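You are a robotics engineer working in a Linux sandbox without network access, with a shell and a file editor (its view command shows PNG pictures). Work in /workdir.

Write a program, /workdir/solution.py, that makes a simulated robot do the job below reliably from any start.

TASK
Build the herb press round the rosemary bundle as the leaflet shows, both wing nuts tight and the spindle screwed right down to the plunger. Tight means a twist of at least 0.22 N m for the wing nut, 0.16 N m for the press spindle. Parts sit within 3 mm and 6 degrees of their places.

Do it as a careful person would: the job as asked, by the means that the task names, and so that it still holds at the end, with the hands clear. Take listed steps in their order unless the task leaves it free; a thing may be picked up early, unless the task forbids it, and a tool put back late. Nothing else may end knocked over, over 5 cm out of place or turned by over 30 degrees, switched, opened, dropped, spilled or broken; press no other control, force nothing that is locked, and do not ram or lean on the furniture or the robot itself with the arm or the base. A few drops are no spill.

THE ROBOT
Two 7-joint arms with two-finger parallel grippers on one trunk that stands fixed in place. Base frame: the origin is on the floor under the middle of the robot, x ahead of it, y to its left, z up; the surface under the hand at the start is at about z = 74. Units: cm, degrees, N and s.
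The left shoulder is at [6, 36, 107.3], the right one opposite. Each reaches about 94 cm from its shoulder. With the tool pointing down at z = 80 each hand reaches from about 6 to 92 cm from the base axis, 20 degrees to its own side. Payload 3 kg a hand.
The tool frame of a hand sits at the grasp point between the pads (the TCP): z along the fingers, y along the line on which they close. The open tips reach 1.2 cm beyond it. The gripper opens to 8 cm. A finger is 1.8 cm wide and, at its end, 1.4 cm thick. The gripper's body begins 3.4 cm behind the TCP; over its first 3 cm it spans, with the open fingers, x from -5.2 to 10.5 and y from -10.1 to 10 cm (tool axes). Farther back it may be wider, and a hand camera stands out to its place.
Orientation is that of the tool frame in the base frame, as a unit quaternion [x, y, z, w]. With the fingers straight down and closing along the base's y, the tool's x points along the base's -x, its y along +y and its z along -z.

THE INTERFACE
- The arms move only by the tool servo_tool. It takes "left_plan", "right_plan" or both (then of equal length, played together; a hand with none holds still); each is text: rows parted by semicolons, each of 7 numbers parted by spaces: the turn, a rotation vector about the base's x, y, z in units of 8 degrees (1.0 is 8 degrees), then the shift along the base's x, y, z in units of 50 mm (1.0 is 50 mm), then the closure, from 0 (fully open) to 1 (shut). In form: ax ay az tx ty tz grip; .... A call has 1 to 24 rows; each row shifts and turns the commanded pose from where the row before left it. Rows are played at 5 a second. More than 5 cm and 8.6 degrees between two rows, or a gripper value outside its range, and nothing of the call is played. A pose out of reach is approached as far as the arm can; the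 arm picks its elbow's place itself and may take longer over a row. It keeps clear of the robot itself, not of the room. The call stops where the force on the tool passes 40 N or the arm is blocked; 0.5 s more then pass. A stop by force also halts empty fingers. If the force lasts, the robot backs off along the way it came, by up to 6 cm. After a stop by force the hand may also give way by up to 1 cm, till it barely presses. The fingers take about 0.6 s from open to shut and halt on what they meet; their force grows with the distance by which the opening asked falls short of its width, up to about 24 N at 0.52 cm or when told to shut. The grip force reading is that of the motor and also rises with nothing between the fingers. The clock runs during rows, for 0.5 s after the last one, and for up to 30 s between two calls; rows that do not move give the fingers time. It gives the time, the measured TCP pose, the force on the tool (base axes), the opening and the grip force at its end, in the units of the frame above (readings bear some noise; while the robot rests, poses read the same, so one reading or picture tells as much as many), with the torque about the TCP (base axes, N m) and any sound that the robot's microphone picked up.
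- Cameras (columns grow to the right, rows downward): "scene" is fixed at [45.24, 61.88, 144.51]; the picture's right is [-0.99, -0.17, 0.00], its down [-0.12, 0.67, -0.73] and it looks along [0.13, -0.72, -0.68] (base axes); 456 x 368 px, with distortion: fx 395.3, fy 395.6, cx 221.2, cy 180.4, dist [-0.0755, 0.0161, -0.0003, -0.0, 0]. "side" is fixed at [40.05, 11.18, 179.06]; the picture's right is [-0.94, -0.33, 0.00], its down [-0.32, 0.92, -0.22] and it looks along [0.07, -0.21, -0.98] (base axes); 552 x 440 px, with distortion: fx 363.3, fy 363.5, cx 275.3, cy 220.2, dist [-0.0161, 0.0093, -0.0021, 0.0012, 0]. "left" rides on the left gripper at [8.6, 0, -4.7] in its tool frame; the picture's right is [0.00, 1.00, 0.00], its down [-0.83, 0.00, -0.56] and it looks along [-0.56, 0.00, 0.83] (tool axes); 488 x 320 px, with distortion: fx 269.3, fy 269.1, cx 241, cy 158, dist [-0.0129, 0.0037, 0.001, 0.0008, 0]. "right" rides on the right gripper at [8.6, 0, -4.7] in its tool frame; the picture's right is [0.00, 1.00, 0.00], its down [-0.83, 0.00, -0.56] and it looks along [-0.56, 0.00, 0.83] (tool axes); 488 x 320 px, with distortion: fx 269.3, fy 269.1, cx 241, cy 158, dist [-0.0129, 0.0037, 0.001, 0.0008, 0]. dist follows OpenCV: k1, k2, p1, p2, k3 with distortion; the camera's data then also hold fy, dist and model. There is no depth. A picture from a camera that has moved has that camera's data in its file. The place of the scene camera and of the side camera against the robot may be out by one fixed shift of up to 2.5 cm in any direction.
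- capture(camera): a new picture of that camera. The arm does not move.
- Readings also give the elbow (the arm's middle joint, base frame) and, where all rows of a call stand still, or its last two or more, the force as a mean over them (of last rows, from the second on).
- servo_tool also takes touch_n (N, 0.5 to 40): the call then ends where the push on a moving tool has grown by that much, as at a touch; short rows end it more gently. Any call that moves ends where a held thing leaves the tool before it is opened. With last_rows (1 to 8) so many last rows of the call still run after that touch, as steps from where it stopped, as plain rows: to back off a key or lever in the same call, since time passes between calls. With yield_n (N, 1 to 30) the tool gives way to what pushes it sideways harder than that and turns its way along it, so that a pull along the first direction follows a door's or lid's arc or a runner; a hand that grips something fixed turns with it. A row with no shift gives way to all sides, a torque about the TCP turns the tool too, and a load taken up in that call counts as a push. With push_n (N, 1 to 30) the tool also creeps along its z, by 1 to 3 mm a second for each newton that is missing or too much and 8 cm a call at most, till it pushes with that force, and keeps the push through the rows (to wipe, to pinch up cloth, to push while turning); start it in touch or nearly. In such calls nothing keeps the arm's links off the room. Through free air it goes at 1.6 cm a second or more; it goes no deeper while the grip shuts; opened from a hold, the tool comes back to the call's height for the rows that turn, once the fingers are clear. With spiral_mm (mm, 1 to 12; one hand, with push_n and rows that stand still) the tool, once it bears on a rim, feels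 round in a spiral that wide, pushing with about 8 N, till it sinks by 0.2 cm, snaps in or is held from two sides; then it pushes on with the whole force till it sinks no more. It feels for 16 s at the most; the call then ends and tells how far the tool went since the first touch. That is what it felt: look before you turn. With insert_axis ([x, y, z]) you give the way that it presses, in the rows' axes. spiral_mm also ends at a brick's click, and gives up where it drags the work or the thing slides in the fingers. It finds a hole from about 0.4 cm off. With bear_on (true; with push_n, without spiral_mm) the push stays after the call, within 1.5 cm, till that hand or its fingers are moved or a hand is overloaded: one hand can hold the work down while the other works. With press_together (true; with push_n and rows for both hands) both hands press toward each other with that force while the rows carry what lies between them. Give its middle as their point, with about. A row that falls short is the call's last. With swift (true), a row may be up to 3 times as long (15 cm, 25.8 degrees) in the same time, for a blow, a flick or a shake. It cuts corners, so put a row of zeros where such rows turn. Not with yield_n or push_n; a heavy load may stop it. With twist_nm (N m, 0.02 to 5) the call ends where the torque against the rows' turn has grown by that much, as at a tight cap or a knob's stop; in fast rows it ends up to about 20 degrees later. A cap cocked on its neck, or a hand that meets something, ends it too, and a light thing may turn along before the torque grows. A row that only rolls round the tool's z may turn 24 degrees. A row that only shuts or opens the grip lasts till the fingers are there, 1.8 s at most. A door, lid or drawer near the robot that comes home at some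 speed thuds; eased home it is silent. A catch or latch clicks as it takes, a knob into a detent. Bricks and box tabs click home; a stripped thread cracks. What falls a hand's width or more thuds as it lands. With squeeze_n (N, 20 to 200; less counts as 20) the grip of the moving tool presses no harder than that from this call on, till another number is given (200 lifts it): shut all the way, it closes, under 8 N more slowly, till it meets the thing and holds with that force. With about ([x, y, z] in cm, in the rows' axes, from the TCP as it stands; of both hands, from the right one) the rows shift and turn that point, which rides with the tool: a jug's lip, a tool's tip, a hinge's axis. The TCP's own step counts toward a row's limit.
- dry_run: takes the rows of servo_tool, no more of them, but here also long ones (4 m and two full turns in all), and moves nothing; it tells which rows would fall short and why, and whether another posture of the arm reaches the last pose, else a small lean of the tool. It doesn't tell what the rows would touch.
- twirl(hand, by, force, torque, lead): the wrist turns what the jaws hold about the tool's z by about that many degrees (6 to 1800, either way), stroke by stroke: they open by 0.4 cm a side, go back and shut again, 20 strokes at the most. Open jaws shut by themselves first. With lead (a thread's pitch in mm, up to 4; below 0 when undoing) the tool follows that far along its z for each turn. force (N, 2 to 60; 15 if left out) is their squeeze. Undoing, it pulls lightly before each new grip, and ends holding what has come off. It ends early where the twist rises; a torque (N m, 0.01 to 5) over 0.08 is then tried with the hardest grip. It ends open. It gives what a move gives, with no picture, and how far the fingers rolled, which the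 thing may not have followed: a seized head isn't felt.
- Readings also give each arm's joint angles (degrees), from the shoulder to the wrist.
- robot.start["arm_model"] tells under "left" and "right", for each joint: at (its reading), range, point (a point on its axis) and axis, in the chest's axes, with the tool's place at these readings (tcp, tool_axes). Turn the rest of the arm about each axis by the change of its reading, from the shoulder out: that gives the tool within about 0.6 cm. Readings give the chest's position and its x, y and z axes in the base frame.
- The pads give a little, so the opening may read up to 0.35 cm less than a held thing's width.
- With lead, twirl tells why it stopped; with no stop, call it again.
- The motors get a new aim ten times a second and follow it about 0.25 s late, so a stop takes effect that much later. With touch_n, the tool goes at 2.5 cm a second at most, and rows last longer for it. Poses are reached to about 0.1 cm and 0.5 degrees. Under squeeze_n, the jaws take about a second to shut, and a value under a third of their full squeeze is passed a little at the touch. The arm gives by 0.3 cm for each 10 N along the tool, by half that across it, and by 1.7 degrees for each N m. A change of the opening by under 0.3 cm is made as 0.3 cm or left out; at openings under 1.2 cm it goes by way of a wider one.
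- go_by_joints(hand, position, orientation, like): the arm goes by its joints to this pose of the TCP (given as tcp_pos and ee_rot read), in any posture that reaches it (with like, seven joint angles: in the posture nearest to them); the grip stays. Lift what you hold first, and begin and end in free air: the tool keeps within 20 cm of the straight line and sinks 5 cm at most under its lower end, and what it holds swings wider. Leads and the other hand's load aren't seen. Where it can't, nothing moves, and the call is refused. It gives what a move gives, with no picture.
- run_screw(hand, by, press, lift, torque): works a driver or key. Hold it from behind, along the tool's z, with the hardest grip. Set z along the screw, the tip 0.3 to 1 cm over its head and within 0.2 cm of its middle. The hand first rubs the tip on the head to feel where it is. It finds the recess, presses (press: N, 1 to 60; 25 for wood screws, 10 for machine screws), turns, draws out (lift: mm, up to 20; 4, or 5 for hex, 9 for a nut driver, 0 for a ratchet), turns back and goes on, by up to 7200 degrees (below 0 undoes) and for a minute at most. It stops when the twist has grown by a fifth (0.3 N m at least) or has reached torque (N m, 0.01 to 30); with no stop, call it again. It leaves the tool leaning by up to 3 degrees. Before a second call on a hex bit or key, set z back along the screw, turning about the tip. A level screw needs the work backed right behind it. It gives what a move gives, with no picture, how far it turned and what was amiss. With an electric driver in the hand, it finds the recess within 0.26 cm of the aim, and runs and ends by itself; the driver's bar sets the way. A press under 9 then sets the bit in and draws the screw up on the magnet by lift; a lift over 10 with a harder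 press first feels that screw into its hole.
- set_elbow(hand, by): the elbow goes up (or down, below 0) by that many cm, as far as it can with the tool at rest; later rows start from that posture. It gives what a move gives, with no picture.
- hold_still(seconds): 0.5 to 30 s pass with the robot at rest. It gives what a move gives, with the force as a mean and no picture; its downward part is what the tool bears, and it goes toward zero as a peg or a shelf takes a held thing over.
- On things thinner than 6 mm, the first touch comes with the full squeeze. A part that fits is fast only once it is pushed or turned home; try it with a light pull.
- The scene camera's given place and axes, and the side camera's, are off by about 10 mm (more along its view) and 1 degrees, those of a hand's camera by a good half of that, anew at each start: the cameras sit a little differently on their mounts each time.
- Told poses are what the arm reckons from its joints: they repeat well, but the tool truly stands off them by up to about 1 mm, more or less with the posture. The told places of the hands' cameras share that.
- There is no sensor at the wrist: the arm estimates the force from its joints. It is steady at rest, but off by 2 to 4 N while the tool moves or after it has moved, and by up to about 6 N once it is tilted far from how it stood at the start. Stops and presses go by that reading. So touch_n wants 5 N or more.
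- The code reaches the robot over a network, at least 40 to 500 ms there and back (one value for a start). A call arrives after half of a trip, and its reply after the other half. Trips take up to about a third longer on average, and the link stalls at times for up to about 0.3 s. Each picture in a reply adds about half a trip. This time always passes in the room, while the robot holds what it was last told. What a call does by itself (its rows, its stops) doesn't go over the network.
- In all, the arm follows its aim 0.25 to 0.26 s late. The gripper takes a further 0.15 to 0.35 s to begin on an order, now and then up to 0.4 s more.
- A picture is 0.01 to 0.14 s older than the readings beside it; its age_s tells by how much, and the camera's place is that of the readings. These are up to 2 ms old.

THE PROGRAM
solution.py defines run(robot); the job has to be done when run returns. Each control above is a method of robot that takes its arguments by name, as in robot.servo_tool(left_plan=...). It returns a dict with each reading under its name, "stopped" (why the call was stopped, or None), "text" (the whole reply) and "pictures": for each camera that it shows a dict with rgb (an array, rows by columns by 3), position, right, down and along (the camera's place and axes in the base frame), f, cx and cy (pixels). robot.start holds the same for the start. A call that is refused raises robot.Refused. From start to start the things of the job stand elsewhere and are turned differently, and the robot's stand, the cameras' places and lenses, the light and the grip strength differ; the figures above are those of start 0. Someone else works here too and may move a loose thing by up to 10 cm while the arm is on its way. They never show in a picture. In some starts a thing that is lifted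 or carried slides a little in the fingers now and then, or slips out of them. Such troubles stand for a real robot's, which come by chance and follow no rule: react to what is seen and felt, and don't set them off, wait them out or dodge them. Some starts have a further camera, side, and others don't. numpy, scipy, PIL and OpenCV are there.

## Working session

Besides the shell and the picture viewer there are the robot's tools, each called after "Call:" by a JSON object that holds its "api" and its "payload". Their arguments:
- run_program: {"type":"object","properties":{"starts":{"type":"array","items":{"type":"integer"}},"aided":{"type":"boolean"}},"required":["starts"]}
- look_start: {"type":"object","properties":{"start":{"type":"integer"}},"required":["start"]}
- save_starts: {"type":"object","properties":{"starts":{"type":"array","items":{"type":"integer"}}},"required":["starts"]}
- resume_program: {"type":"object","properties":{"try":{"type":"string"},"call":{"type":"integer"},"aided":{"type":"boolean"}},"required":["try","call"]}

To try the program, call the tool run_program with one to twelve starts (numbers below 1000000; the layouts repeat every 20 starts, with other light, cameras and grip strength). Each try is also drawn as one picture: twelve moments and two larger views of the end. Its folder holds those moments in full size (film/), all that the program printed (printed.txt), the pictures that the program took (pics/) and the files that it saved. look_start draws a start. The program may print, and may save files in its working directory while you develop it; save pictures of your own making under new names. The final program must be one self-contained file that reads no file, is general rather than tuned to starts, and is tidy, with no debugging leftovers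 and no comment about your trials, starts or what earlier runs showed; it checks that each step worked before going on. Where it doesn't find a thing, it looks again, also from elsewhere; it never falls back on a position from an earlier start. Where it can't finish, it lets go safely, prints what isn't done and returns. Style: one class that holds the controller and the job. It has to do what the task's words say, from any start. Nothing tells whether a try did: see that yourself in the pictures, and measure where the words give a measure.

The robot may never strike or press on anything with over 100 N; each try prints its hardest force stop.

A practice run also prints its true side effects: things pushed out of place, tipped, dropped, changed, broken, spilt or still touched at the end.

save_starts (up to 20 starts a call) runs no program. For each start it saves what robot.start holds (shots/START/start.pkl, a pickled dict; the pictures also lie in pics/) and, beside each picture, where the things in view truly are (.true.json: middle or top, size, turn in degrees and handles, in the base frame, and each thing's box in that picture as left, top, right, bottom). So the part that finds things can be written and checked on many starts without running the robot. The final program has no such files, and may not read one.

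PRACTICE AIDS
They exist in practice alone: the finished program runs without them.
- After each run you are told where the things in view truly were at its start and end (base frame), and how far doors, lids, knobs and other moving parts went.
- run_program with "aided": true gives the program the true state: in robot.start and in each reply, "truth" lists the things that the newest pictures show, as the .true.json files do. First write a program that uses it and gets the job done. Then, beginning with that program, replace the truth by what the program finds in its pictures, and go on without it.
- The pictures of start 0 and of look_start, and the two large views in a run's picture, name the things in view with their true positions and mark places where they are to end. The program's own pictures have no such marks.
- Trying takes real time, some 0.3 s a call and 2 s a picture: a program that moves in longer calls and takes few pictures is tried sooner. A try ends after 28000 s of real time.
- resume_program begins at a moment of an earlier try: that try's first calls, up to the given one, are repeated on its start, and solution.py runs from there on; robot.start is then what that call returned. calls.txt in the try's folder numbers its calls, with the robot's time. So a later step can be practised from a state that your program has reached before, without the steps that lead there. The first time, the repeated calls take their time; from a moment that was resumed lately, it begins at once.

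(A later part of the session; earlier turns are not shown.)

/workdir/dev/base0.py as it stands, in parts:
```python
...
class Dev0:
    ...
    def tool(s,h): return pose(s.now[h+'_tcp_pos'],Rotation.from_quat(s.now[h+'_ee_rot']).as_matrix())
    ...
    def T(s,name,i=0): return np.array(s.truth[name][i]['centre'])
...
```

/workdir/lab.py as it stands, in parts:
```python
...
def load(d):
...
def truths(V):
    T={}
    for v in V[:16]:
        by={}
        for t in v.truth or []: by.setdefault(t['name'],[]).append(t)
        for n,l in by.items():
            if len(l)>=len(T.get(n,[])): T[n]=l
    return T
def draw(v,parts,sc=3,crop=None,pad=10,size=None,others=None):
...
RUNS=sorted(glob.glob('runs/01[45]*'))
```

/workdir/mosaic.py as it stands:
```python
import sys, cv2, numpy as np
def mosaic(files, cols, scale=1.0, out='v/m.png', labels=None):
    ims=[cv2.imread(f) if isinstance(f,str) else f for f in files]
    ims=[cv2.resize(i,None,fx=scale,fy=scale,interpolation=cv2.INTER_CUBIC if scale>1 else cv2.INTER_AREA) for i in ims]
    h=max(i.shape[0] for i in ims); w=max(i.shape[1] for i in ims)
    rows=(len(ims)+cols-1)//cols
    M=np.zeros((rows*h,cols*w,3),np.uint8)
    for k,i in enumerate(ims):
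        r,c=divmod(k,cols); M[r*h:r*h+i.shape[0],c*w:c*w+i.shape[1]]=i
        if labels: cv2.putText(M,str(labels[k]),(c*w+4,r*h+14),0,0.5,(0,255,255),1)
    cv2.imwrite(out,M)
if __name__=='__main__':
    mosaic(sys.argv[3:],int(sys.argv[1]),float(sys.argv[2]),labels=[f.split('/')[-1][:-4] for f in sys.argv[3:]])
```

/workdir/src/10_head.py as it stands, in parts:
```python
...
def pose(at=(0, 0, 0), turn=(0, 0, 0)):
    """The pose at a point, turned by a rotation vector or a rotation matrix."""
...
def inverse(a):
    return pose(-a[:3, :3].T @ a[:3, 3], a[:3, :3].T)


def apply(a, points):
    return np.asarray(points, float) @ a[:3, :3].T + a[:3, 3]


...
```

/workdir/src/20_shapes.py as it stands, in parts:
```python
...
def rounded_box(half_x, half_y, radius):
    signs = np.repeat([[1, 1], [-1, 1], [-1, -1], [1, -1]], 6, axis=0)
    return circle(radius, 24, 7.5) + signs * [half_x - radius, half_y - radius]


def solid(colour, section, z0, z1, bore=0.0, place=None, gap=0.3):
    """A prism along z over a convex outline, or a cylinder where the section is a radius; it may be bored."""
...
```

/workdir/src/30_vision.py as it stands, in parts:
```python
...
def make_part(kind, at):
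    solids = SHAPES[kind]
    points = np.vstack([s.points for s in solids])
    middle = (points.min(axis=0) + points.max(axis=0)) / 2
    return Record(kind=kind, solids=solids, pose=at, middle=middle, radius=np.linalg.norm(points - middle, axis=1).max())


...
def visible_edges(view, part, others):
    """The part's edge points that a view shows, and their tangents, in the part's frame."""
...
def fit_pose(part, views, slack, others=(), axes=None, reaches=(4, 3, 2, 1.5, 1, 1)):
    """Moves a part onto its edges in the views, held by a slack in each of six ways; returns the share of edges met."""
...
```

```bash
cd /workdir && cat lab.py t1.py t4.py show.py dump.py build.py; cat dev/base0.py dev/collect3.py dev/quiet.py
```

```text
from dv import *
import time,sys,os
for f in sorted(glob.glob('src/[1-3]*.py')): exec(compile(open(f).read(),f,'exec'))
NAMES={'press base':'base','drip pan':'pan','drain disc':'disc','sieve tube':'tube','rosemary bundle':'bundle','red plunger':'plunger','wooden crossbar':'crossbar','black sleeve':'sleeve','wing nut':'nut','press spindle':'spindle'}
def load(d):
    log=pickle.load(open(d+'/log.pkl','rb')); V=[]
    for l in log:
        v=make_view(l['pic'],l['cam'],l['now'][l['cam']+'_gripper_width']); v.tag=l['tag']; v.now=l['now']; v.truth=l['truth']; V.append(v)
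    for h in HANDS:
        b=np.mean([v.tool[:3,3]-v.now[h+'_tcp_pos'] for v in V if v.hand==h and v.tag.startswith('s')],0)
        for v in V:
            if v.hand==h: v.tool=shifted(v.tool,-b)
    return V
def truths(V):
    T={}
    for v in V[:16]:
        by={}
        for t in v.truth or []: by.setdefault(t['name'],[]).append(t)
        for n,l in by.items():
            if len(l)>=len(T.get(n,[])): T[n]=l
    return T
def draw(v,parts,sc=3,crop=None,pad=10,size=None,others=None):
    im=cv2.resize((255*(v.rgb[:,:,::-1]/255.)**0.75).astype(np.uint8),None,fx=sc,fy=sc,interpolation=cv2.INTER_CUBIC); U=[]
    for p in parts:
        e=visible_edges(v,p,parts if others is None else others)
        if not len(e[0]): continue
        m=match_edges(v,p.pose,*e,1)
        if crop is None or p is crop: U.append(m.pixels)
        for u,o,w in zip(m.pixels,m.offset,m.weight):
            cv2.circle(im,tuple(np.round(((u+.5)*sc-.5)*4).astype(int)),4,(0,255,0) if w>0.3 and abs(o)<0.8 else (0,0,255),-1,cv2.LINE_AA,2)
    if crop is not None and U:
        U=np.vstack(U); c=(U.min(0)+U.max(0))/2; r=(U.max(0)-U.min(0)).max()/2+pad
        im=cv2.getRectSubPix(im,(int(2*r*sc),)*2,tuple(c*sc))
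    if size: im=cv2.resize(im,(size,size),interpolation=cv2.INTER_AREA)
    return im[::-1,::-1].copy()
def delta(M): D=inverse(CAMERA)@M; return np.concatenate([D[:3,3],Rotation.from_matrix(D[:3,:3]).as_rotvec(degrees=True)])
RUNS=sorted(glob.glob('runs/01[45]*'))
from lab import *
out={}
for d in RUNS:
    V=load(d); S=[v for v in V if v.tag.startswith('s')]; T=truths(V); t0=time.time(); M={}; cloud=[]
    for h in HANDS:
        M[h],c=calibrate([v for v in S if v.hand==h]); cloud.append(c)
    t1=time.time()-t0
    for v in V: v.eye=v.tool@M[v.hand]
    M0=dict(M); parts=[]
    for n,l in T.items():
        for t in l:
            k=NAMES.get(n) or ('left board' if n=='parts board' else None)
            if k and t['tilt']==0:
                p=make_part(k,pose([*t['centre'][:2],t['foot_top_z'][0]],Z*t['yaw'])); p.true=p.pose.copy(); parts.append(p)
    q=[fit_pose(p,S,[1,1,1,5,5,5],parts) for p in parts]
    e0=np.array([centre(p)-apply(p.true,p.middle) for p in parts])
    fit_mounts(parts,S,M); q1=[fit_pose(p,S,[1,1,1,5,5,5],parts,reaches=(1,)) for p in parts]
    e1=np.array([centre(p)-apply(p.true,p.middle) for p in parts])
    print(d[5:],[len(c) for c in cloud],f'{t1:.1f}s {time.time()-t0:.1f}s q {np.mean(q):.2f} {np.mean(q1):.2f}','e0',np.median(e0,0).round(2),np.abs(e0).mean().round(3),'e1',np.median(e1,0).round(2),np.abs(e1).mean().round(3),*[(delta(M[h])-delta(M0[h])).round(2) for h in HANDS])
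    out[d]=(M0,M,cloud,[(p.kind,p.pose,p.true,a) for p,a in zip(parts,q1)])
pickle.dump(out,open('v/cal.pkl','wb'))
from lab import *
cal=pickle.load(open('v/cal.pkl','rb'))
import collections
C=collections.defaultdict(list)
for d in RUNS:
    V=load(d); M=cal[d][1]; parts=[make_part(k,P) for k,P,_,_ in cal[d][3]]
    for h in HANDS:
        S=[v for v in V if v.hand==h and v.tag.startswith('s')]
        for v in S: v.eye=v.tool@M[h]
        w=table_white(S); print(w.round(0),end='')
        for v in S:
            for p in parts:
                for s in p.solids:
                    pts=apply(p.pose,s.skin[::3]); ok=in_sight(v,pts,parts)
                    if ok.sum()>5: C[(p.kind if s.colour in('steel','black') else '',s.colour)].append(tints(sample(v.image,project(v,pts[ok][None])[0])[0],w)[np.random.permutation(ok.sum())[:30]])
            g=np.array([(x,y,74) for x in np.arange(58,80,2.) for y in np.arange(-20,20,2.)]); ok=in_sight(v,g,parts)
            if ok.any(): C[('','table')].append(tints(sample(v.image,project(v,g[ok][None])[0])[0],w))
print()
for k,l in C.items():
    a=np.vstack(l); print(k,len(a),*[np.percentile(a[:,i],[5,25,50,75,95]).round(2) for i in range(3)])
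from dv import *
import sys
d=sorted(glob.glob(f'runs/{sys.argv[1]}*'))[0]
log=pickle.load(open(d+'/log.pkl','rb'))
idx=eval(sys.argv[4]) if len(sys.argv)>4 else range(len(log))
mosaic([(255*(log[i]['pic']['rgb'][::-1,::-1,::-1]/255.)**.8).astype(np.uint8) for i in idx],int(sys.argv[2]),float(sys.argv[3]),'v/a.png',[f"{i} {log[i]['tag']}" for i in idx])
import json,glob,pickle,os
for s in range(20):
    d=pickle.load(open(f'shots/{s}/start.pkl','rb'))
    th={}
    for f in sorted(glob.glob(f'shots/{s}/pics/*.true.json')):
        for t in json.load(open(f))['things']:
            th[(t['name'],tuple(t['centre']))]=t
    print('==',s,list(d['pictures']),d['left_tcp_pos'],d['right_tcp_pos'],d['chest position'],d['chest axes'][0], d['pictures']['scene']['position'], d['pictures']['scene']['rgb'].shape, d['pictures']['left']['rgb'].shape, d['pictures']['left']['f'])
    print('   '+'; '.join(f"{t['name'].split()[-1]} {t['centre'][0]:.0f},{t['centre'][1]:.0f},{t['centre'][2]:.1f} y{t['yaw']:.0f}"+(f" t{t['tilt']}" if t['tilt'] else '') for k,t in sorted(th.items())))
import sys,glob
parts=sys.argv[1:]
out=''
for p in parts:
    for f in sorted(glob.glob(p)): out+=open(f).read()
open('solution.py','w').write(out)
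compile(out,'solution.py','exec')
import pickle
class Unfinished(Exception): pass
CAM=frame([8.6,0,-4.7],[-.5625,0,.8268],Y)
class Dev0:
    def __init__(s,robot):
        s.robot=robot; s.now=robot.start; s.log=[]; s.grip={h:(0 if s.now[h+'_finger_force']<8 else 1) for h in HANDS}
        for h in HANDS:
            if s.grip[h]==0: s.grip[h]=max(0,1-s.width(h)/8)
        s.truth={}; s.note(robot.start)
    def note(s,r):
        if 'truth' in r:
            T={}
            for t in r['truth']: T.setdefault(t['name'],[]).append(t)
            s.truth.update(T)
    def tool(s,h): return pose(s.now[h+'_tcp_pos'],Rotation.from_quat(s.now[h+'_ee_rot']).as_matrix())
    def width(s,h): return s.now[h+'_gripper_width']
    def call(s,name,**k):
        r=getattr(s.robot,name)(**k)
        if 'left_tcp_pos' in r: s.now=r
        s.note(r); return r
    def say(s,h,tag=''):
        n=s.now; extra=[l for l in n['text'].split('\n') if not re.match(r'(time_s|left_|right_|chest|truth|\w+ joints allow)',l)]
        print(f"{tag} t={n['time_s']} p={n[h+'_tcp_pos']} F={n[h+'_ft_force']} M={n[h+'_moment']} w={n[h+'_gripper_width']} g={n[h+'_finger_force']} q7={n[h+'_joint angles'][6]}",'STOP' if n['stopped'] else '',' | '.join(extra).replace('the commanded pose now lies on the row\'s line, as far along as the tool got','')[:420])
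    def rows(s,h,rows,**k):
        for i in range(0,len(rows),24):
            s.call('servo_tool',**{h+'_plan':';'.join(' '.join(f'{v:.5f}' for v in [*(np.array(r[:3])/8),*(np.array(r[3:6])/5),s.grip[h]]) for r in rows[i:i+24])},**k)
            if s.now['stopped']: break
    def yaw(s,h,T):
        y=swing_twist(T)[1]; az=bearing(T[:3,3]-np.array([6,36 if h=='left' else -36,0]))
        return wrap(y-az-45)+az+45
    def move(s,h,T,step=4.5,turn=8,**k):
        A=s.tool(h); l0,l1=swing_twist(A)[0],swing_twist(T)[0]; y0,y1=s.yaw(h,A),s.yaw(h,T)
        n=int(np.ceil(max(np.linalg.norm(T[:3,3]-A[:3,3])/step,(abs(y1-y0)+np.linalg.norm(l1-l0))/turn,1)))
        P=[pose(A[:3,3]+(T[:3,3]-A[:3,3])*f,l0+(l1-l0)*f)@hand_down([0,0,0],y0+(y1-y0)*f) for f in np.linspace(0,1,n+1)]
        s.rows(h,[[*turn_between(a,b),*(b[:3,3]-a[:3,3])] for a,b in zip(P,P[1:])],**k)
        e=np.linalg.norm(s.tool(h)[:3,3]-T[:3,3])
        if e>0.4 and not k: s.say(h,f'MOVE err {e:.2f}')
    def by(s,h,d,**k): s.move(h,shifted(s.tool(h),d),**k)
    def travel(s,h,T,z=97):
        A=s.tool(h)
        if A[2,3]<z-1: s.move(h,shifted(A,[0,0,z-A[2,3]]))
        s.move(h,shifted(T,[0,0,max(0,z-T[2,3])]))
        if T[2,3]<z: s.move(h,T)
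    def jaw(s,h,w,**k):
        s.grip[h]=1-w/8; s.rows(h,[[0]*6],**k)
    def shot(s,h,tag=''):
        r=s.call('capture',camera=h); s.log.append(dict(tag=tag,cam=h,pic=r['pictures'][h],now={k:v for k,v in s.now.items() if k not in('pictures','truth')},truth=r.get('truth'))); return r
    def lookpose(s,c,az,el,d,roll=0):
        al=heading(az)*np.cos(np.radians(el))-Z*np.sin(np.radians(el))
        return frame(np.array(c)-al*d,al,heading(az+90))@pose(turn=[0,0,roll])@inverse(CAM)
    def T(s,name,i=0): return np.array(s.truth[name][i]['centre'])
    def save(s): pickle.dump(s.log,open('log.pkl','wb'))
import time
SURVEY=[((44,26,112),(64,28),0),((58,50,108),(66,28),0),((72,44,113),(74,36),1),((76,22,113),(74,16),1),((56,8,108),(70,30),0),((44,16,108),(64,0),0),((66,22,104),(68,-2),0)]
def eye_pose(at,target,flip,side):
    at=np.array(at,float)*[1,side,1]; along=unit(np.array([target[0],target[1]*side,74])-at)
    right=-Y if flip else np.cross(Z,along)
    return frame(at,along,right)@inverse(CAM)
class Dev1(Dev0):
    def yaw(s,h,T):
        sg=1 if h=='left' else -1
        y=swing_twist(T)[1]; az=bearing(T[:3,3]-np.array([6,36*sg,0]))-45*sg
        return wrap(y-az)+az
    def both(s,goals):
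        plans={}; n=1
        for h,T in goals.items():
            A=s.tool(h); l0,l1=swing_twist(A)[0],swing_twist(T)[0]; y0,y1=s.yaw(h,A),s.yaw(h,T)
            n=max(n,int(np.ceil(max(np.linalg.norm(T[:3,3]-A[:3,3])/4.5,(abs(y1-y0)+np.linalg.norm(l1-l0))/8.4,1))))
        for h,T in goals.items():
            A=s.tool(h); l0,l1=swing_twist(A)[0],swing_twist(T)[0]; y0,y1=s.yaw(h,A),s.yaw(h,T)
            P=[pose(A[:3,3]+(T[:3,3]-A[:3,3])*f,l0+(l1-l0)*f)@hand_down([0,0,0],y0+(y1-y0)*f) for f in np.linspace(0,1,n+1)]
            plans[h+'_plan']=[' '.join(f'{v:.5f}' for v in [*turn_between(a,b)/8,*(b[:3,3]-a[:3,3])/5,0]) for a,b in zip(P,P[1:])]
        for i in range(0,n,24): s.call('servo_tool',**{k:';'.join(v[i:i+24]) for k,v in plans.items()})
        for h,T in goals.items():
            if np.linalg.norm(s.tool(h)[:3,3]-T[:3,3])>0.4: s.say(h,'SHORT')
def run(robot):
    s=Dev1(robot); print('start',time.strftime('%X'))
    try:
        for h in HANDS: s.log.append(dict(tag='start',cam=h,pic=robot.start['pictures'][h],now={k:v for k,v in s.now.items() if k not in('pictures','truth')},truth=robot.start.get('truth')))
        s.both({h:hand_down([50,sg*30,106]) for h,sg in zip(HANDS,(1,-1))})
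        order={'left':[0,1,2,3,6,5,4],'right':[5,6,4,0,1,2,3]}
        order={'left':[0,1,2,3,6,5,4],'right':[4,5,6,1,2,3,0]}
        for a,b in zip(order['left'],order['right']):
            s.both({'left':eye_pose(*SURVEY[a],1),'right':eye_pose(*SURVEY[b],-1)})
            s.shot('left',f'survey{a}'); s.shot('right',f'survey{b}')
        print('survey',s.now['time_s'],time.strftime('%X'))
        park={h:hand_down([48,sg*42,104]) for h,sg in zip(HANDS,(1,-1))}
        s.both(park); s.call('capture',camera='scene')
        rng=np.random.default_rng(int(s.now['time_s']*10))
        for h,names in (('left',['drip pan','drain disc','sieve tube','rosemary bundle','red plunger']),('right',['black sleeve','wooden crossbar','wing nut','press spindle'])):
            sh=np.array([6,36 if h=='left' else -36,0])
            for n in names:
                for t in list(s.truth.get(n,[]))[:2]:
                    c=np.array(t['centre']); c[2]=91 if h=='right' else 86; d=np.hypot(*(c-sh)[:2]); az=bearing(c-sh)
                    T=hand_down(c,az+rng.uniform(-50,50))
                    if d>76: T=turned(T,-25*heading(az+90),c)
                    s.both({h:T}); s.shot(h,'hover '+n)
            s.both({h:shifted(s.tool(h),[0,0,10])}); s.both({h:park[h]})
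        b=s.truth['press base'][0]; B=np.array(b['centre']); h='right'; s.grip[h]=0.75
        opts=[b['yaw']+a for a in (55,70,90,110,125,-55,-70,-90,-110,-125)]
        th=min(opts,key=lambda a:abs(wrap(a-190))); rod=min((b['yaw'],b['yaw']+180),key=lambda a:abs(wrap(a-th)))
        yaw=th+90*np.sign(wrap(rod-th)); P=B+5.5*heading(th); P[2]=76.8
        T=hand_down(P,yaw); print('yaw',b['yaw'],'th',wrap(th),'tool',wrap(yaw))
        s.both({h:shifted(T,[0,0,22])}); s.shot(h,'hover press base'); s.move(h,shifted(T,[0,0,3])); s.shot(h,'in ring'); s.move(h,shifted(T,[0,0,-.4]),touch_n=7,step=.3); s.say(h,'down'); s.by(h,[0,0,0.05]); s.jaw(h,0); s.say(h,'grip')
        lift=rng.choice([0,.15,.3]); step=rng.choice([.3,.6,1]); print('lift',lift,'step',step)
        s.by(h,[0,0,lift])
        for k in range(2):
            s.by(h,[-4,0,0],step=step); s.say(h,'drag'); print([s.truth['press base'][0][k] for k in('centre','yaw','tilt')])
        s.jaw(h,2); s.say(h,'open'); s.by(h,[0,0,22]); s.call('capture',camera='scene')
        print('end',s.now['time_s'],time.strftime('%X'))
    finally: s.save()

_r=run
def run(robot):
    import io,contextlib
    with open('out.txt','w') as f, contextlib.redirect_stdout(f): _r(robot)
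```

```bash
cd /workdir && cat dv.py t2.py t3.py; ls runs; python show.py 015_start23 4 0.8 "range(16)"
```

```text
import numpy as np, cv2, json, glob, pickle
from scipy.spatial.transform import Rotation as Rot
from mosaic import mosaic
np.set_printoptions(precision=3,suppress=True,linewidth=170)
def loadpic(f):
    p=json.load(open(f[:-4]+'.json')); p={k:(np.array(v) if isinstance(v,list) else v) for k,v in p.items()}
    p['rgb']=cv2.imread(f)[:,:,::-1].copy(); return p
def proj(p,X):
    R=np.array([p['right'],p['down'],p['along']]); q=(np.atleast_2d(X)-p['position'])@R.T
    return cv2.projectPoints(q,np.zeros(3),np.zeros(3),np.array([[p['f'],0,p['cx']],[0,p['fy'],p['cy']],[0,0,1]]),np.array(p['dist'],float))[0][:,0]
from lab import *
ims=[]
for d,i in (('runs/015_start24',18),('runs/015_start31',20),('runs/015_start36',21)):
    v=load(d)[i]; im=(255*(v.rgb[200:,:,::-1]/255.)**0.55).astype(np.uint8)
    ims.append(cv2.resize(im,None,fx=3.2,fy=3.2,interpolation=cv2.INTER_CUBIC))
cv2.imwrite('v/a.png',np.vstack(ims))
from lab import *
cal=pickle.load(open('v/cal.pkl','rb'))
def pad(zt,y1,y0):
    P=[];T=[]
    for s in(-1,1):
        for y in np.linspace(4.2,4.75,6): P.append([.9,s*y,zt]); T.append(Y)
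        for f in np.linspace(0,1,8): P.append([.9,s*(y1+(y0-y1)*f),1.0-1.4*f]); T.append(Z)
    return np.array(P),np.array(T)
D=[]
for d in RUNS:
    V=load(d); M=cal[d][1]
    for v in V: v.eye=v.tool@M[v.hand]
    D.append((d,V,M))
x=np.array([1.2,4.9,4.9])
for it in range(3):
    est=[]
    for d,V,M in D:
        for h in HANDS:
            S=[v for v in V if v.hand==h and v.tag.startswith('s')]; m_=M[h].copy(); P,T=pad(*x); tot=np.zeros(3)
            for reach in (5,4,3,2,1,1):
                H=np.eye(3)*1e-3; g=np.zeros(3); ms=[]
                for v in S:
                    v.eye=v.tool@m_; m=match_edges(v,v.tool,P,T,reach); J=-m.pull@v.tool[:3,:3]; w=trust(m,reach); H+=J.T@(J*w[:,None]); g+=J.T@(w*m.offset); ms.append(m.offset*np.sign((m.pull@v.tool[:3,:3]*np.where(T[:,1:2]>0,Z,Y*np.sign(P[:,1:2]))).sum(1)))
                s=np.linalg.solve(H,g); m_=shifted(m_,s); tot+=s
            est.append(np.concatenate([tot,np.median(ms,0)]))
    est=np.array(est); med=np.median(est,0); print(x,'shift med',med[:3],'mad',np.median(np.abs(est[:,:3]-med[:3]),0)*1.48,'max',np.abs(est[:,:3]-med[:3]).max(0)); print(med[3:].round(2))
    def res(p):
        a=Record(eye=CAMERA,focal=S[0].focal,centre=S[0].centre,dist=S[0].dist); b=Record(**{**vars(a),'eye':shifted(CAMERA,med[:3])})
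        P0,T=pad(*x); P1=pad(*p)[0]; u0=project(b,P0)[0]; t=unit(project(b,P0+.02*T)[0]-u0); n=t@[[0,1],[-1,0]]
        sg=np.sign(((project(b,P0+.02*np.where(T[:,1:2]>0,Z,Y*np.sign(P0[:,1:2])))[0]-u0)*n).sum(1))
        return ((project(a,P1)[0]-u0)*n).sum(1)*sg-med[3:]
    x=least_squares(res,x).x
print(x)
002_start5
003_start5
004_start0
005_start2
006_start2
007_start2
008_start2
009_start2
010_start2
011_start2
012_start2
013_start2
014_start10
014_start23
014_start46
014_start78
015_start20
015_start24
015_start27
015_start29
015_start30
015_start31
015_start32
015_start35
015_start36
015_start38
015_start39
015_start43Traceback (most recent call last):
  File "/workdir/show.py", line 3, in <module>
    d=sorted(glob.glob(f'runs/{sys.argv[1]}*'))[0]
      ~~~~~~~~~~~~~~~~~~~~~~~~~~~~~~~~~~~~~~~~~^^^
IndexError: list index out of range
```

View /workdir/v/a.png

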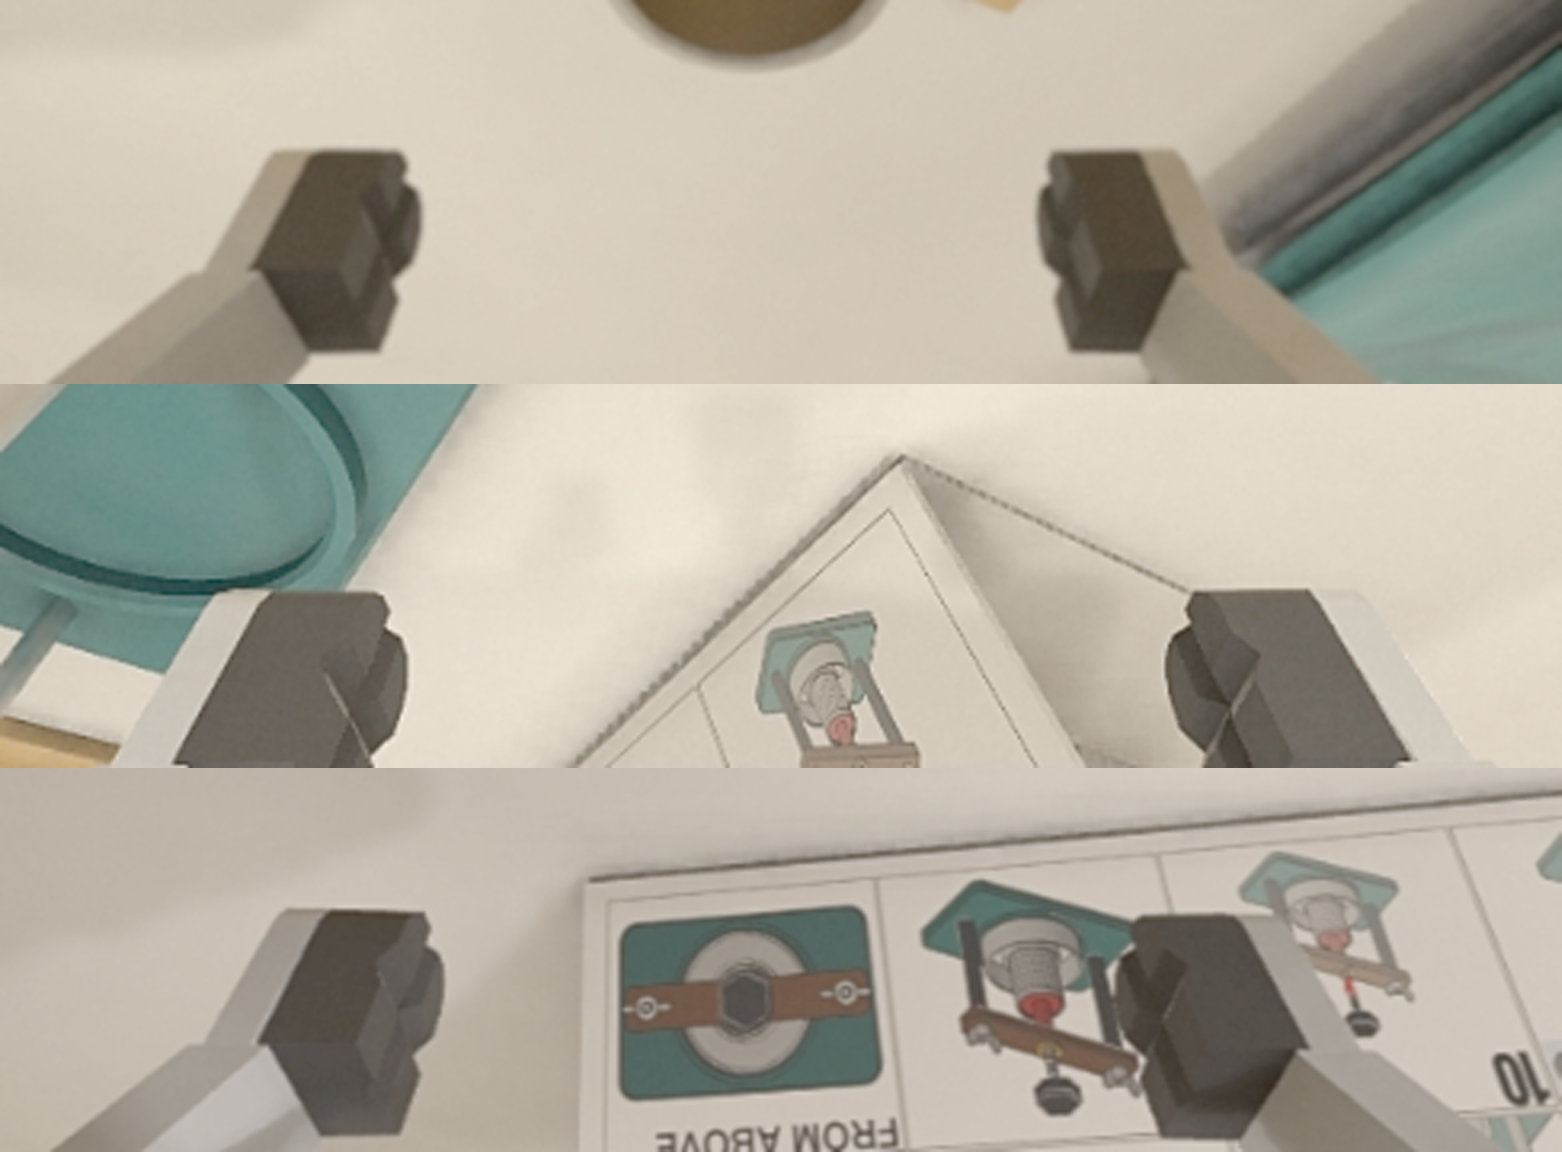

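```bash
cd /workdir && python show.py 015_start24 4 0.95 "range(16)"
```

```text
(no output)
```

View /workdir/v/a.png

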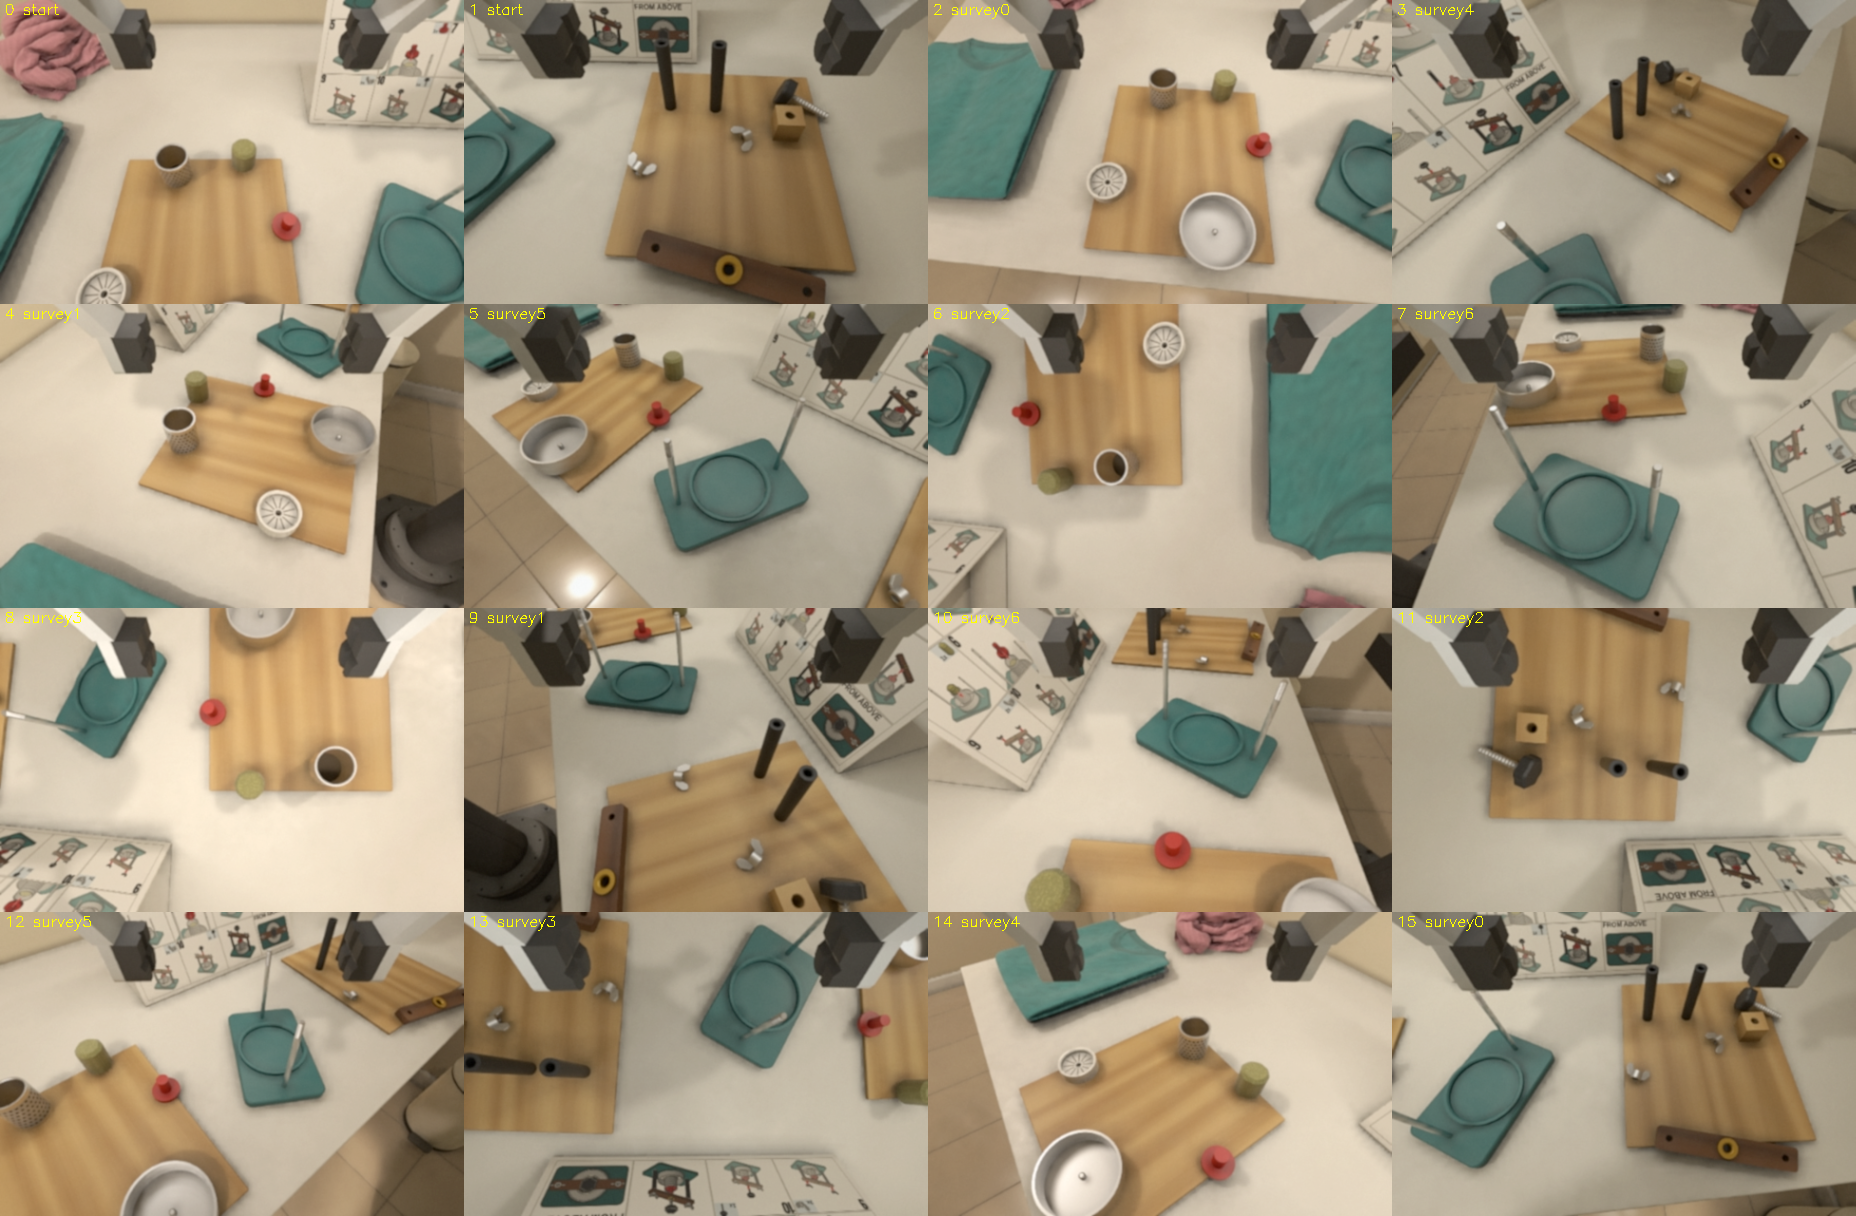

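```bash
cd /workdir && python dump.py | grep -v '==' | cut -c1-520; python - <<'E'
from lab import *
V=load('runs/015_start24'); T=truths(V)
for n,l in T.items():
    for t in l: print(n,{k:v for k,v in t.items() if k!='name'})
E
```

```text
   sleeve 67,-36,80.3 y-86; sleeve 68,-43,80.3 y-86; disc 73,10,75.8 y24; pan 47,21,76.4 y-82; board 59,17,74.4 y-78; board 61,-45,76.1 y-86; base 67,-14,81.5 y77; spindle 77,-46,76.0 y22 t68; plunger 64,8,76.5 y-78; bundle 70,20,77.3 y152; tube 61,28,77.8 y63; nut 61,-34,75.6 y-163 t90; nut 62,-42,75.6 y18 t90; crossbar 50,-45,75.7 y-86
   sleeve 67,-34,80.3 y-91; sleeve 68,-27,80.3 y-91; disc 48,32,75.8 y139; pan 48,18,76.3 y-180 t8; board 59,32,74.4 y-94; board 60,-36,76.1 y-91; base 59,-4,81.5 y26; spindle 71,-41,76.4 y0 t75; plunger 60,19,76.5 y42; bundle 71,24,77.3 y-93; tube 70,34,77.8 y16; nut 59,-25,75.6 y-85 t90; nut 61,-37,75.6 y-37 t90; crossbar 52,-37,75.7 y-96
   sleeve 62,-29,80.3 y-99; sleeve 63,-22,80.3 y-99; disc 61,45,75.8 y11; pan 42,32,76.4 y89; board 52,36,74.4 y-90; board 55,-30,76.1 y-99; base 59,7,81.5 y-162; spindle 72,-31,75.9 y174 t82; plunger 61,27,76.5 y116; bundle 61,36,77.3 y-134; tube 52,36,77.8 y-72; nut 54,-18,75.6 y-127 t90; nut 56,-30,75.6 y-130 t90; crossbar 45,-24,75.7 y104
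   sleeve 81,-25,80.3 y-92; sleeve 81,-18,80.3 y-92; disc 86,33,75.8 y88; pan 60,23,76.4 y114; board 74,-26,76.1 y-92; board 75,32,74.4 y-96; base 77,3,81.5 y-10; spindle 85,-29,76.4 y89 t75; plunger 76,19,76.5 y97; bundle 76,29,77.3 y-55; tube 75,42,77.8 y31; nut 70,-13,75.6 y-171 t90; nut 73,-23,75.6 y-155 t90; crossbar 69,-39,75.7 y-58
   sleeve 73,-40,80.3 y-94; sleeve 74,-33,80.3 y-94; disc 57,36,75.8 y94; pan 51,20,76.4 y-177; board 63,25,74.4 y-89; board 66,-41,76.1 y-94; base 62,-6,81.5 y150; spindle 73,-53,76.2 y-155 t73; plunger 66,12,76.5 y166; bundle 78,18,77.3 y33; tube 75,29,77.8 y31; nut 62,-30,75.6 y64 t90; nut 67,-43,75.6 y-151 t90; crossbar 50,-40,75.6 y75 t12
   sleeve 67,-33,80.3 y-87; sleeve 68,-40,80.3 y-87; disc 55,24,75.8 y-148; pan 48,12,76.4 y35; leaflet 92,-5,87.3 y-95; board 59,15,74.4 y-102; board 61,-42,76.1 y-87; base 58,-14,81.5 y140; spindle 66,-56,76.0 y-27 t68; plunger 62,4,76.5 y59; bundle 62,14,77.3 y-102; tube 64,21,77.8 y-66; nut 55,-40,75.6 y-101 t90; nut 58,-42,75.9 y-87; crossbar 48,-46,75.7 y88
   sleeve 76,-22,80.3 y-80; sleeve 77,-29,80.3 y-80; disc 53,40,75.7 y-138 t14; pan 57,23,76.4 y96; board 70,-32,76.1 y-80; base 72,-2,81.5 y108; spindle 70,-41,76.4 y114 t75; plunger 79,19,76.5 y-163; bundle 79,30,77.3 y176; tube 54,13,77.5 y-79 t13; nut 62,-22,75.6 y-58 t90; nut 68,-32,75.9 y-80; crossbar 59,-38,75.7 y115
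   sleeve 77,-16,80.3 y-84; sleeve 78,-23,80.3 y-84; disc 77,36,75.8 y119; pan 58,28,76.4 y33; board 71,-26,76.1 y-84; board 71,28,74.4 y-91; base 70,2,81.5 y-156; spindle 77,-37,76.4 y126 t75; plunger 74,18,76.5 y-91; bundle 74,24,77.3 y87; tube 84,24,77.8 y109; nut 66,-13,75.6 y-63 t83; nut 69,-19,75.6 y124 t90; crossbar 59,-31,75.7 y98
   sleeve 71,-30,80.3 y-84; sleeve 72,-37,80.3 y-84; disc 75,30,75.8 y-2; pan 61,20,76.4 y158; board 65,22,74.4 y-100; board 65,-40,76.1 y-84; base 63,-7,81.5 y143; spindle 71,-50,76.4 y127 t75; plunger 65,9,76.5 y-8; bundle 72,18,77.3 y15; tube 54,36,77.8 y94; nut 52,-32,75.6 y-86 t90; nut 61,-46,75.6 y7 t90; crossbar 80,-42,75.7 y-69
   sleeve 68,-31,80.3 y-92; sleeve 69,-24,80.3 y-92; disc 72,32,75.8 y-24; pan 62,16,76.4 y-178; leaflet 93,-6,87.3 y-76; board 61,28,74.4 y-88; board 61,-32,76.1 y-92; base 55,-4,81.5 y-156; spindle 69,-40,76.4 y-89 t75; plunger 72,23,76.5 y-168; bundle 64,27,77.3 y-88; tube 67,43,77.5 y-143 t16; nut 57,-20,75.6 y17 t90; nut 62,-37,75.6 y-136 t90; crossbar 51,-28,75.7 y-97
   sleeve 84,-30,80.3 y-89; sleeve 84,-37,80.3 y-89; disc 83,24,75.8 y-108; pan 60,4,76.4 y-9; board 73,14,74.4 y-93; board 77,-39,76.1 y-89; base 81,-12,81.5 y-16; spindle 85,-43,76.4 y143 t75; plunger 84,4,76.5 y149; bundle 78,10,77.3 y92; tube 72,26,77.8 y-169; nut 78,-36,75.6 y174 t90; nut 79,-31,75.6 y-142 t90; crossbar 66,-38,75.7 y-89
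   sleeve 66,-21,80.3 y-87; sleeve 66,-28,80.3 y-87; disc 60,27,75.8 y-75; pan 45,27,76.4 y-115; board 58,33,74.4 y-92; board 59,-30,76.1 y-87; base 64,3,81.5 y-89; spindle 70,-35,76.4 y118 t75; plunger 73,18,76.2 y137 t19; bundle 69,29,77.3 y-15; tube 66,45,77.8 y89; nut 54,-24,75.6 y167 t90; nut 59,-31,75.6 y148 t90; crossbar 47,-37,75.7 y130
   sleeve 78,-42,80.3 y-95; sleeve 78,-35,80.3 y-95; disc 73,30,75.8 y137; pan 55,11,76.4 y95; board 70,18,74.4 y-84; board 71,-44,76.1 y-95; base 71,-12,81.5 y165; spindle 75,-58,75.9 y-90 t69; plunger 84,14,76.5 y76; bundle 77,19,77.3 y71; tube 66,6,77.8 y-154; nut 68,-48,75.6 y135 t90; nut 72,-37,75.6 y16 t90; crossbar 60,-42,75.7 y-95
   sleeve 65,-9,80.3 y-85; sleeve 66,-16,80.3 y-85; disc 52,46,75.8 y-170; pan 51,35,76.4 y-88; board 58,41,74.4 y-88; board 59,-18,76.1 y-85; base 55,10,81.5 y-129; spindle 70,-22,76.4 y119 t75; plunger 68,31,76.5 y-47; bundle 69,42,77.3 y-138; tube 63,50,77.8 y-157; nut 59,-9,75.6 y-26 t90; nut 60,-20,75.6 y21 t90; crossbar 51,-20,75.7 y83
   sleeve 72,-24,80.3 y-86; sleeve 73,-30,80.3 y-86; disc 58,41,75.7 y-149 t14; pan 52,27,76.4 y69; board 66,-33,76.1 y-86; board 66,27,74.4 y-90; base 63,-4,81.5 y-74; spindle 74,-43,76.4 y138 t75; plunger 75,14,76.5 y-16; bundle 75,32,77.3 y-19; tube 67,42,77.5 y7 t14; nut 62,-30,75.6 y-16 t90; nut 66,-25,75.6 y48 t90; crossbar 60,-42,75.7 y-56
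   sleeve 83,-20,80.3 y-97; sleeve 84,-14,80.3 y-97; disc 77,45,75.8 y176; pan 61,43,76.4 y44; board 76,-22,76.1 y-97; board 76,38,74.4 y-93; base 70,7,81.5 y-127; spindle 76,-34,76.2 y-81 t73; plunger 87,25,76.5 y-139; bundle 86,36,77.3 y174; tube 84,44,77.8 y-7; nut 67,-19,75.6 y83 t90; nut 72,-14,75.6 y-180 t90; crossbar 59,-25,75.5 y79 t16
   sleeve 72,-25,80.3 y-97; sleeve 73,-18,80.3 y-97; disc 56,43,75.8 y166; pan 59,20,76.4 y-2; board 64,33,74.4 y-94; board 64,-26,76.1 y-97; base 69,2,81.5 y-27; spindle 69,-37,76.4 y144 t75; plunger 75,18,76.2 y-12 t18; bundle 71,27,77.3 y-53; tube 73,44,77.8 y30; nut 60,-32,75.6 y118 t90; nut 64,-18,75.6 y70 t90; crossbar 50,-16,75.5 y-97 t28
   sleeve 74,-21,80.3 y-91; sleeve 74,-14,80.3 y-91; disc 74,50,75.8 y-110; pan 59,30,76.4 y-84; leaflet 96,18,87.3 y-85; board 66,40,74.4 y-84; board 67,-23,76.1 y-91; base 60,11,81.5 y-11; spindle 62,-32,76.4 y92 t75; plunger 79,36,76.5 y-127; bundle 71,39,77.3 y-39; tube 57,43,77.8 y116; nut 61,-24,75.6 y-68 t90; nut 62,-19,75.6 y-143 t90; crossbar 56,-21,75.7 y-91
   sleeve 72,-32,80.3 y-87; sleeve 73,-39,80.3 y-87; disc 54,32,75.8 y-114; pan 76,10,76.4 y85; board 63,20,74.4 y-91; board 66,-42,76.1 y-87; base 69,-14,81.5 y38; spindle 66,-50,76.5 y-94 t78; plunger 66,10,76.5 y-91; bundle 64,17,77.3 y-40; tube 62,27,77.8 y-172; nut 54,-29,75.6 y161 t90; nut 60,-40,75.6 y105 t90; crossbar 50,-48,75.6 y106 t11
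   sleeve 72,-19,80.3 y-90; sleeve 72,-12,80.3 y-90; disc 50,48,75.8 y41; pan 62,26,76.4 y-59; board 65,36,74.4 y-91; board 65,-21,76.1 y-90; base 69,9,81.5 y0; spindle 64,-35,75.9 y-25 t82; plunger 76,31,76.5 y42; bundle 66,41,77.3 y-164; tube 60,51,77.5 y-11 t14; nut 60,-23,75.6 y-2 t90; nut 62,-6,74.8 y-159 t90; crossbar 50,-11,75.7 y-117
press base {'centre': [62.2, -6.2, 81.5], 'size': [20.0, 12.8, 15.0], 'yaw': 150.0, 'tilt': 0, 'foot_top_z': [74.0, 89.0]}
drip pan {'centre': [51.2, 19.8, 76.4], 'size': [10.2, 10.2, 3.2], 'yaw': -177.0, 'tilt': 0, 'foot_top_z': [74.8, 78.0]}
drain disc {'centre': [57.3, 36.3, 75.8], 'size': [6.0, 6.0, 2.1], 'yaw': 94.0, 'tilt': 0, 'foot_top_z': [74.8, 76.9]}
sieve tube {'centre': [75.1, 29.3, 77.8], 'size': [5.0, 5.0, 6.0], 'yaw': 31.0, 'tilt': 0, 'foot_top_z': [74.8, 80.8]}
rosemary bundle {'centre': [77.6, 18.3, 77.3], 'size': [4.1, 4.1, 5.0], 'yaw': 33.0, 'tilt': 0, 'foot_top_z': [74.8, 79.8]}
red plunger {'centre': [66.4, 12.1, 76.5], 'size': [4.3, 4.3, 3.4], 'yaw': 166.0, 'tilt': 0, 'foot_top_z': [74.8, 78.2]}
wooden crossbar {'centre': [50.0, -40.0, 75.6], 'size': [19.0, 3.2, 1.8], 'yaw': 75.0, 'tilt': 12, 'foot_top_z': [74.0, 77.2]}
black sleeve {'centre': [73.8, -32.7, 80.3], 'size': [1.9, 1.9, 11.0], 'yaw': -94.0, 'tilt': 0, 'foot_top_z': [74.8, 85.8]}
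black sleeve {'centre': [73.3, -39.6, 80.3], 'size': [1.9, 1.9, 11.0], 'yaw': -94.0, 'tilt': 0, 'foot_top_z': [74.8, 85.8]}
wing nut {'centre': [62.5, -29.5, 75.6], 'size': [4.0, 1.7, 2.2], 'yaw': 64.0, 'tilt': 90, 'foot_top_z': [74.2, 77.0]}
wing nut {'centre': [66.9, -43.2, 75.6], 'size': [4.0, 1.7, 2.2], 'yaw': -151.0, 'tilt': 90, 'foot_top_z': [74.2, 77.0]}
press spindle {'centre': [72.9, -52.8, 76.2], 'size': [4.6, 4.6, 8.2], 'yaw': -155.0, 'tilt': 73, 'foot_top_z': [72.3, 80.1]}
parts board {'centre': [63.2, 24.9, 74.4], 'size': [27.0, 31.0, 0.8], 'yaw': -89.0, 'tilt': 0, 'foot_top_z': [74.0, 74.8]}
parts board {'centre': [66.2, -41.2, 76.1], 'size': [27.0, 31.0, 4.3], 'yaw': -94.0, 'tilt': 0, 'foot_top_z': [74.0, 78.3]}
leaflet {'centre': [95.9, -16.2, 87.3], 'size': [42.0, 19.3, 26.5], 'yaw': -93.0, 'tilt': 0, 'foot_top_z': [74.0, 100.5]}
folded teal t-shirt {'centre': [70.3, 64.6, 76.9], 'size': [28.6, 37.2, 2.0], 'yaw': -89.0, 'tilt': 0, 'foot_top_z': [76.0, 77.9]}
folded grey t-shirt {'centre': [72.0, 65.1, 74.9], 'size': [28.6, 37.2, 2.0], 'yaw': -91.0, 'tilt': 0, 'foot_top_z': [73.6, 76.2]}
```

```bash
cd /workdir && cat > t5.py <<'E'
from lab import *
cal=pickle.load(open('v/cal.pkl','rb'))
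SHAPES['cube']=[solid('wood',rounded_box(1.75,1.75,.05),0,3.5,0.55,gap=.2)]
for d in RUNS[:10]:
    V=load(d); M=cal[d][1]; T=truths(V)
    for v in V: v.eye=v.tool@M[v.hand]
    b=[t for t in T['parts board'] if t['size'][2]>2][0]; B=pose([*b['centre'][:2],74],Z*b['yaw'])
    S=[v for v in V if v.hand=='right' and 'ring' not in v.tag]
    best=None
    for x in (7,8,9,10):
        for y in (1,2,3,4,5,6,7):
            p=make_part('cube',B@pose([x,y,.8])); q=fit_pose(p,S[:8],[1,1,.01,.1,.1,1],reaches=(4,2,1))
            if best is None or q>best[0]: best=(q,p)
    p=best[1]; q=fit_pose(p,S,[1,1,1,.1,.1,3])
    print(d,round(q,2),apply(inverse(B),p.pose[:3,3]),[apply(inverse(B),t['centre'])[:2].round(1) for t in T['black sleeve']])
ims=[draw(v,[p],crop=p,size=300,sc=5) for v in S[:15] if len(visible_edges(v,p,[])[0])>20][:10]
mosaic(ims,5,1,'v/a.png',['']*len(ims))
E
python t5.py
```

```text
runs/014_start10 0.8 [7.847 2.856 0.727] [array([-9. ,  7.1]), array([-2.,  7.])]
runs/014_start23 0.69 [7.99  2.828 0.683] [array([-9. ,  7.1]), array([-1.9,  7. ])]
runs/014_start46 0.66 [8.059 3.082 0.82 ] [array([-8.9,  7.1]), array([-2. ,  7.1])]
runs/014_start78 0.67 [7.907 3.079 0.826] [array([-9.,  7.]), array([-2.1,  7. ])]
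runs/015_start20 0.58 [7.965 2.96  0.662] [array([-9. ,  6.9]), array([-2. ,  7.1])]
runs/015_start24 0.66 [7.944 2.965 0.715] [array([-9.,  7.]), array([-2.1,  7. ])]
runs/015_start27 0.77 [8.049 3.036 0.728] [array([-8.9,  7. ]), array([-2.,  7.])]
runs/015_start29 0.62 [7.907 3.067 0.742] [array([-9.1,  6.9]), array([-2.1,  6.9])]
runs/015_start30 0.65 [8.035 2.982 0.646] [array([-9. ,  7.1]), array([-2.,  7.])]
runs/015_start31 0.67 [7.965 3.06  0.793] [array([-9.1,  6.9]), array([-2. ,  6.9])]
```

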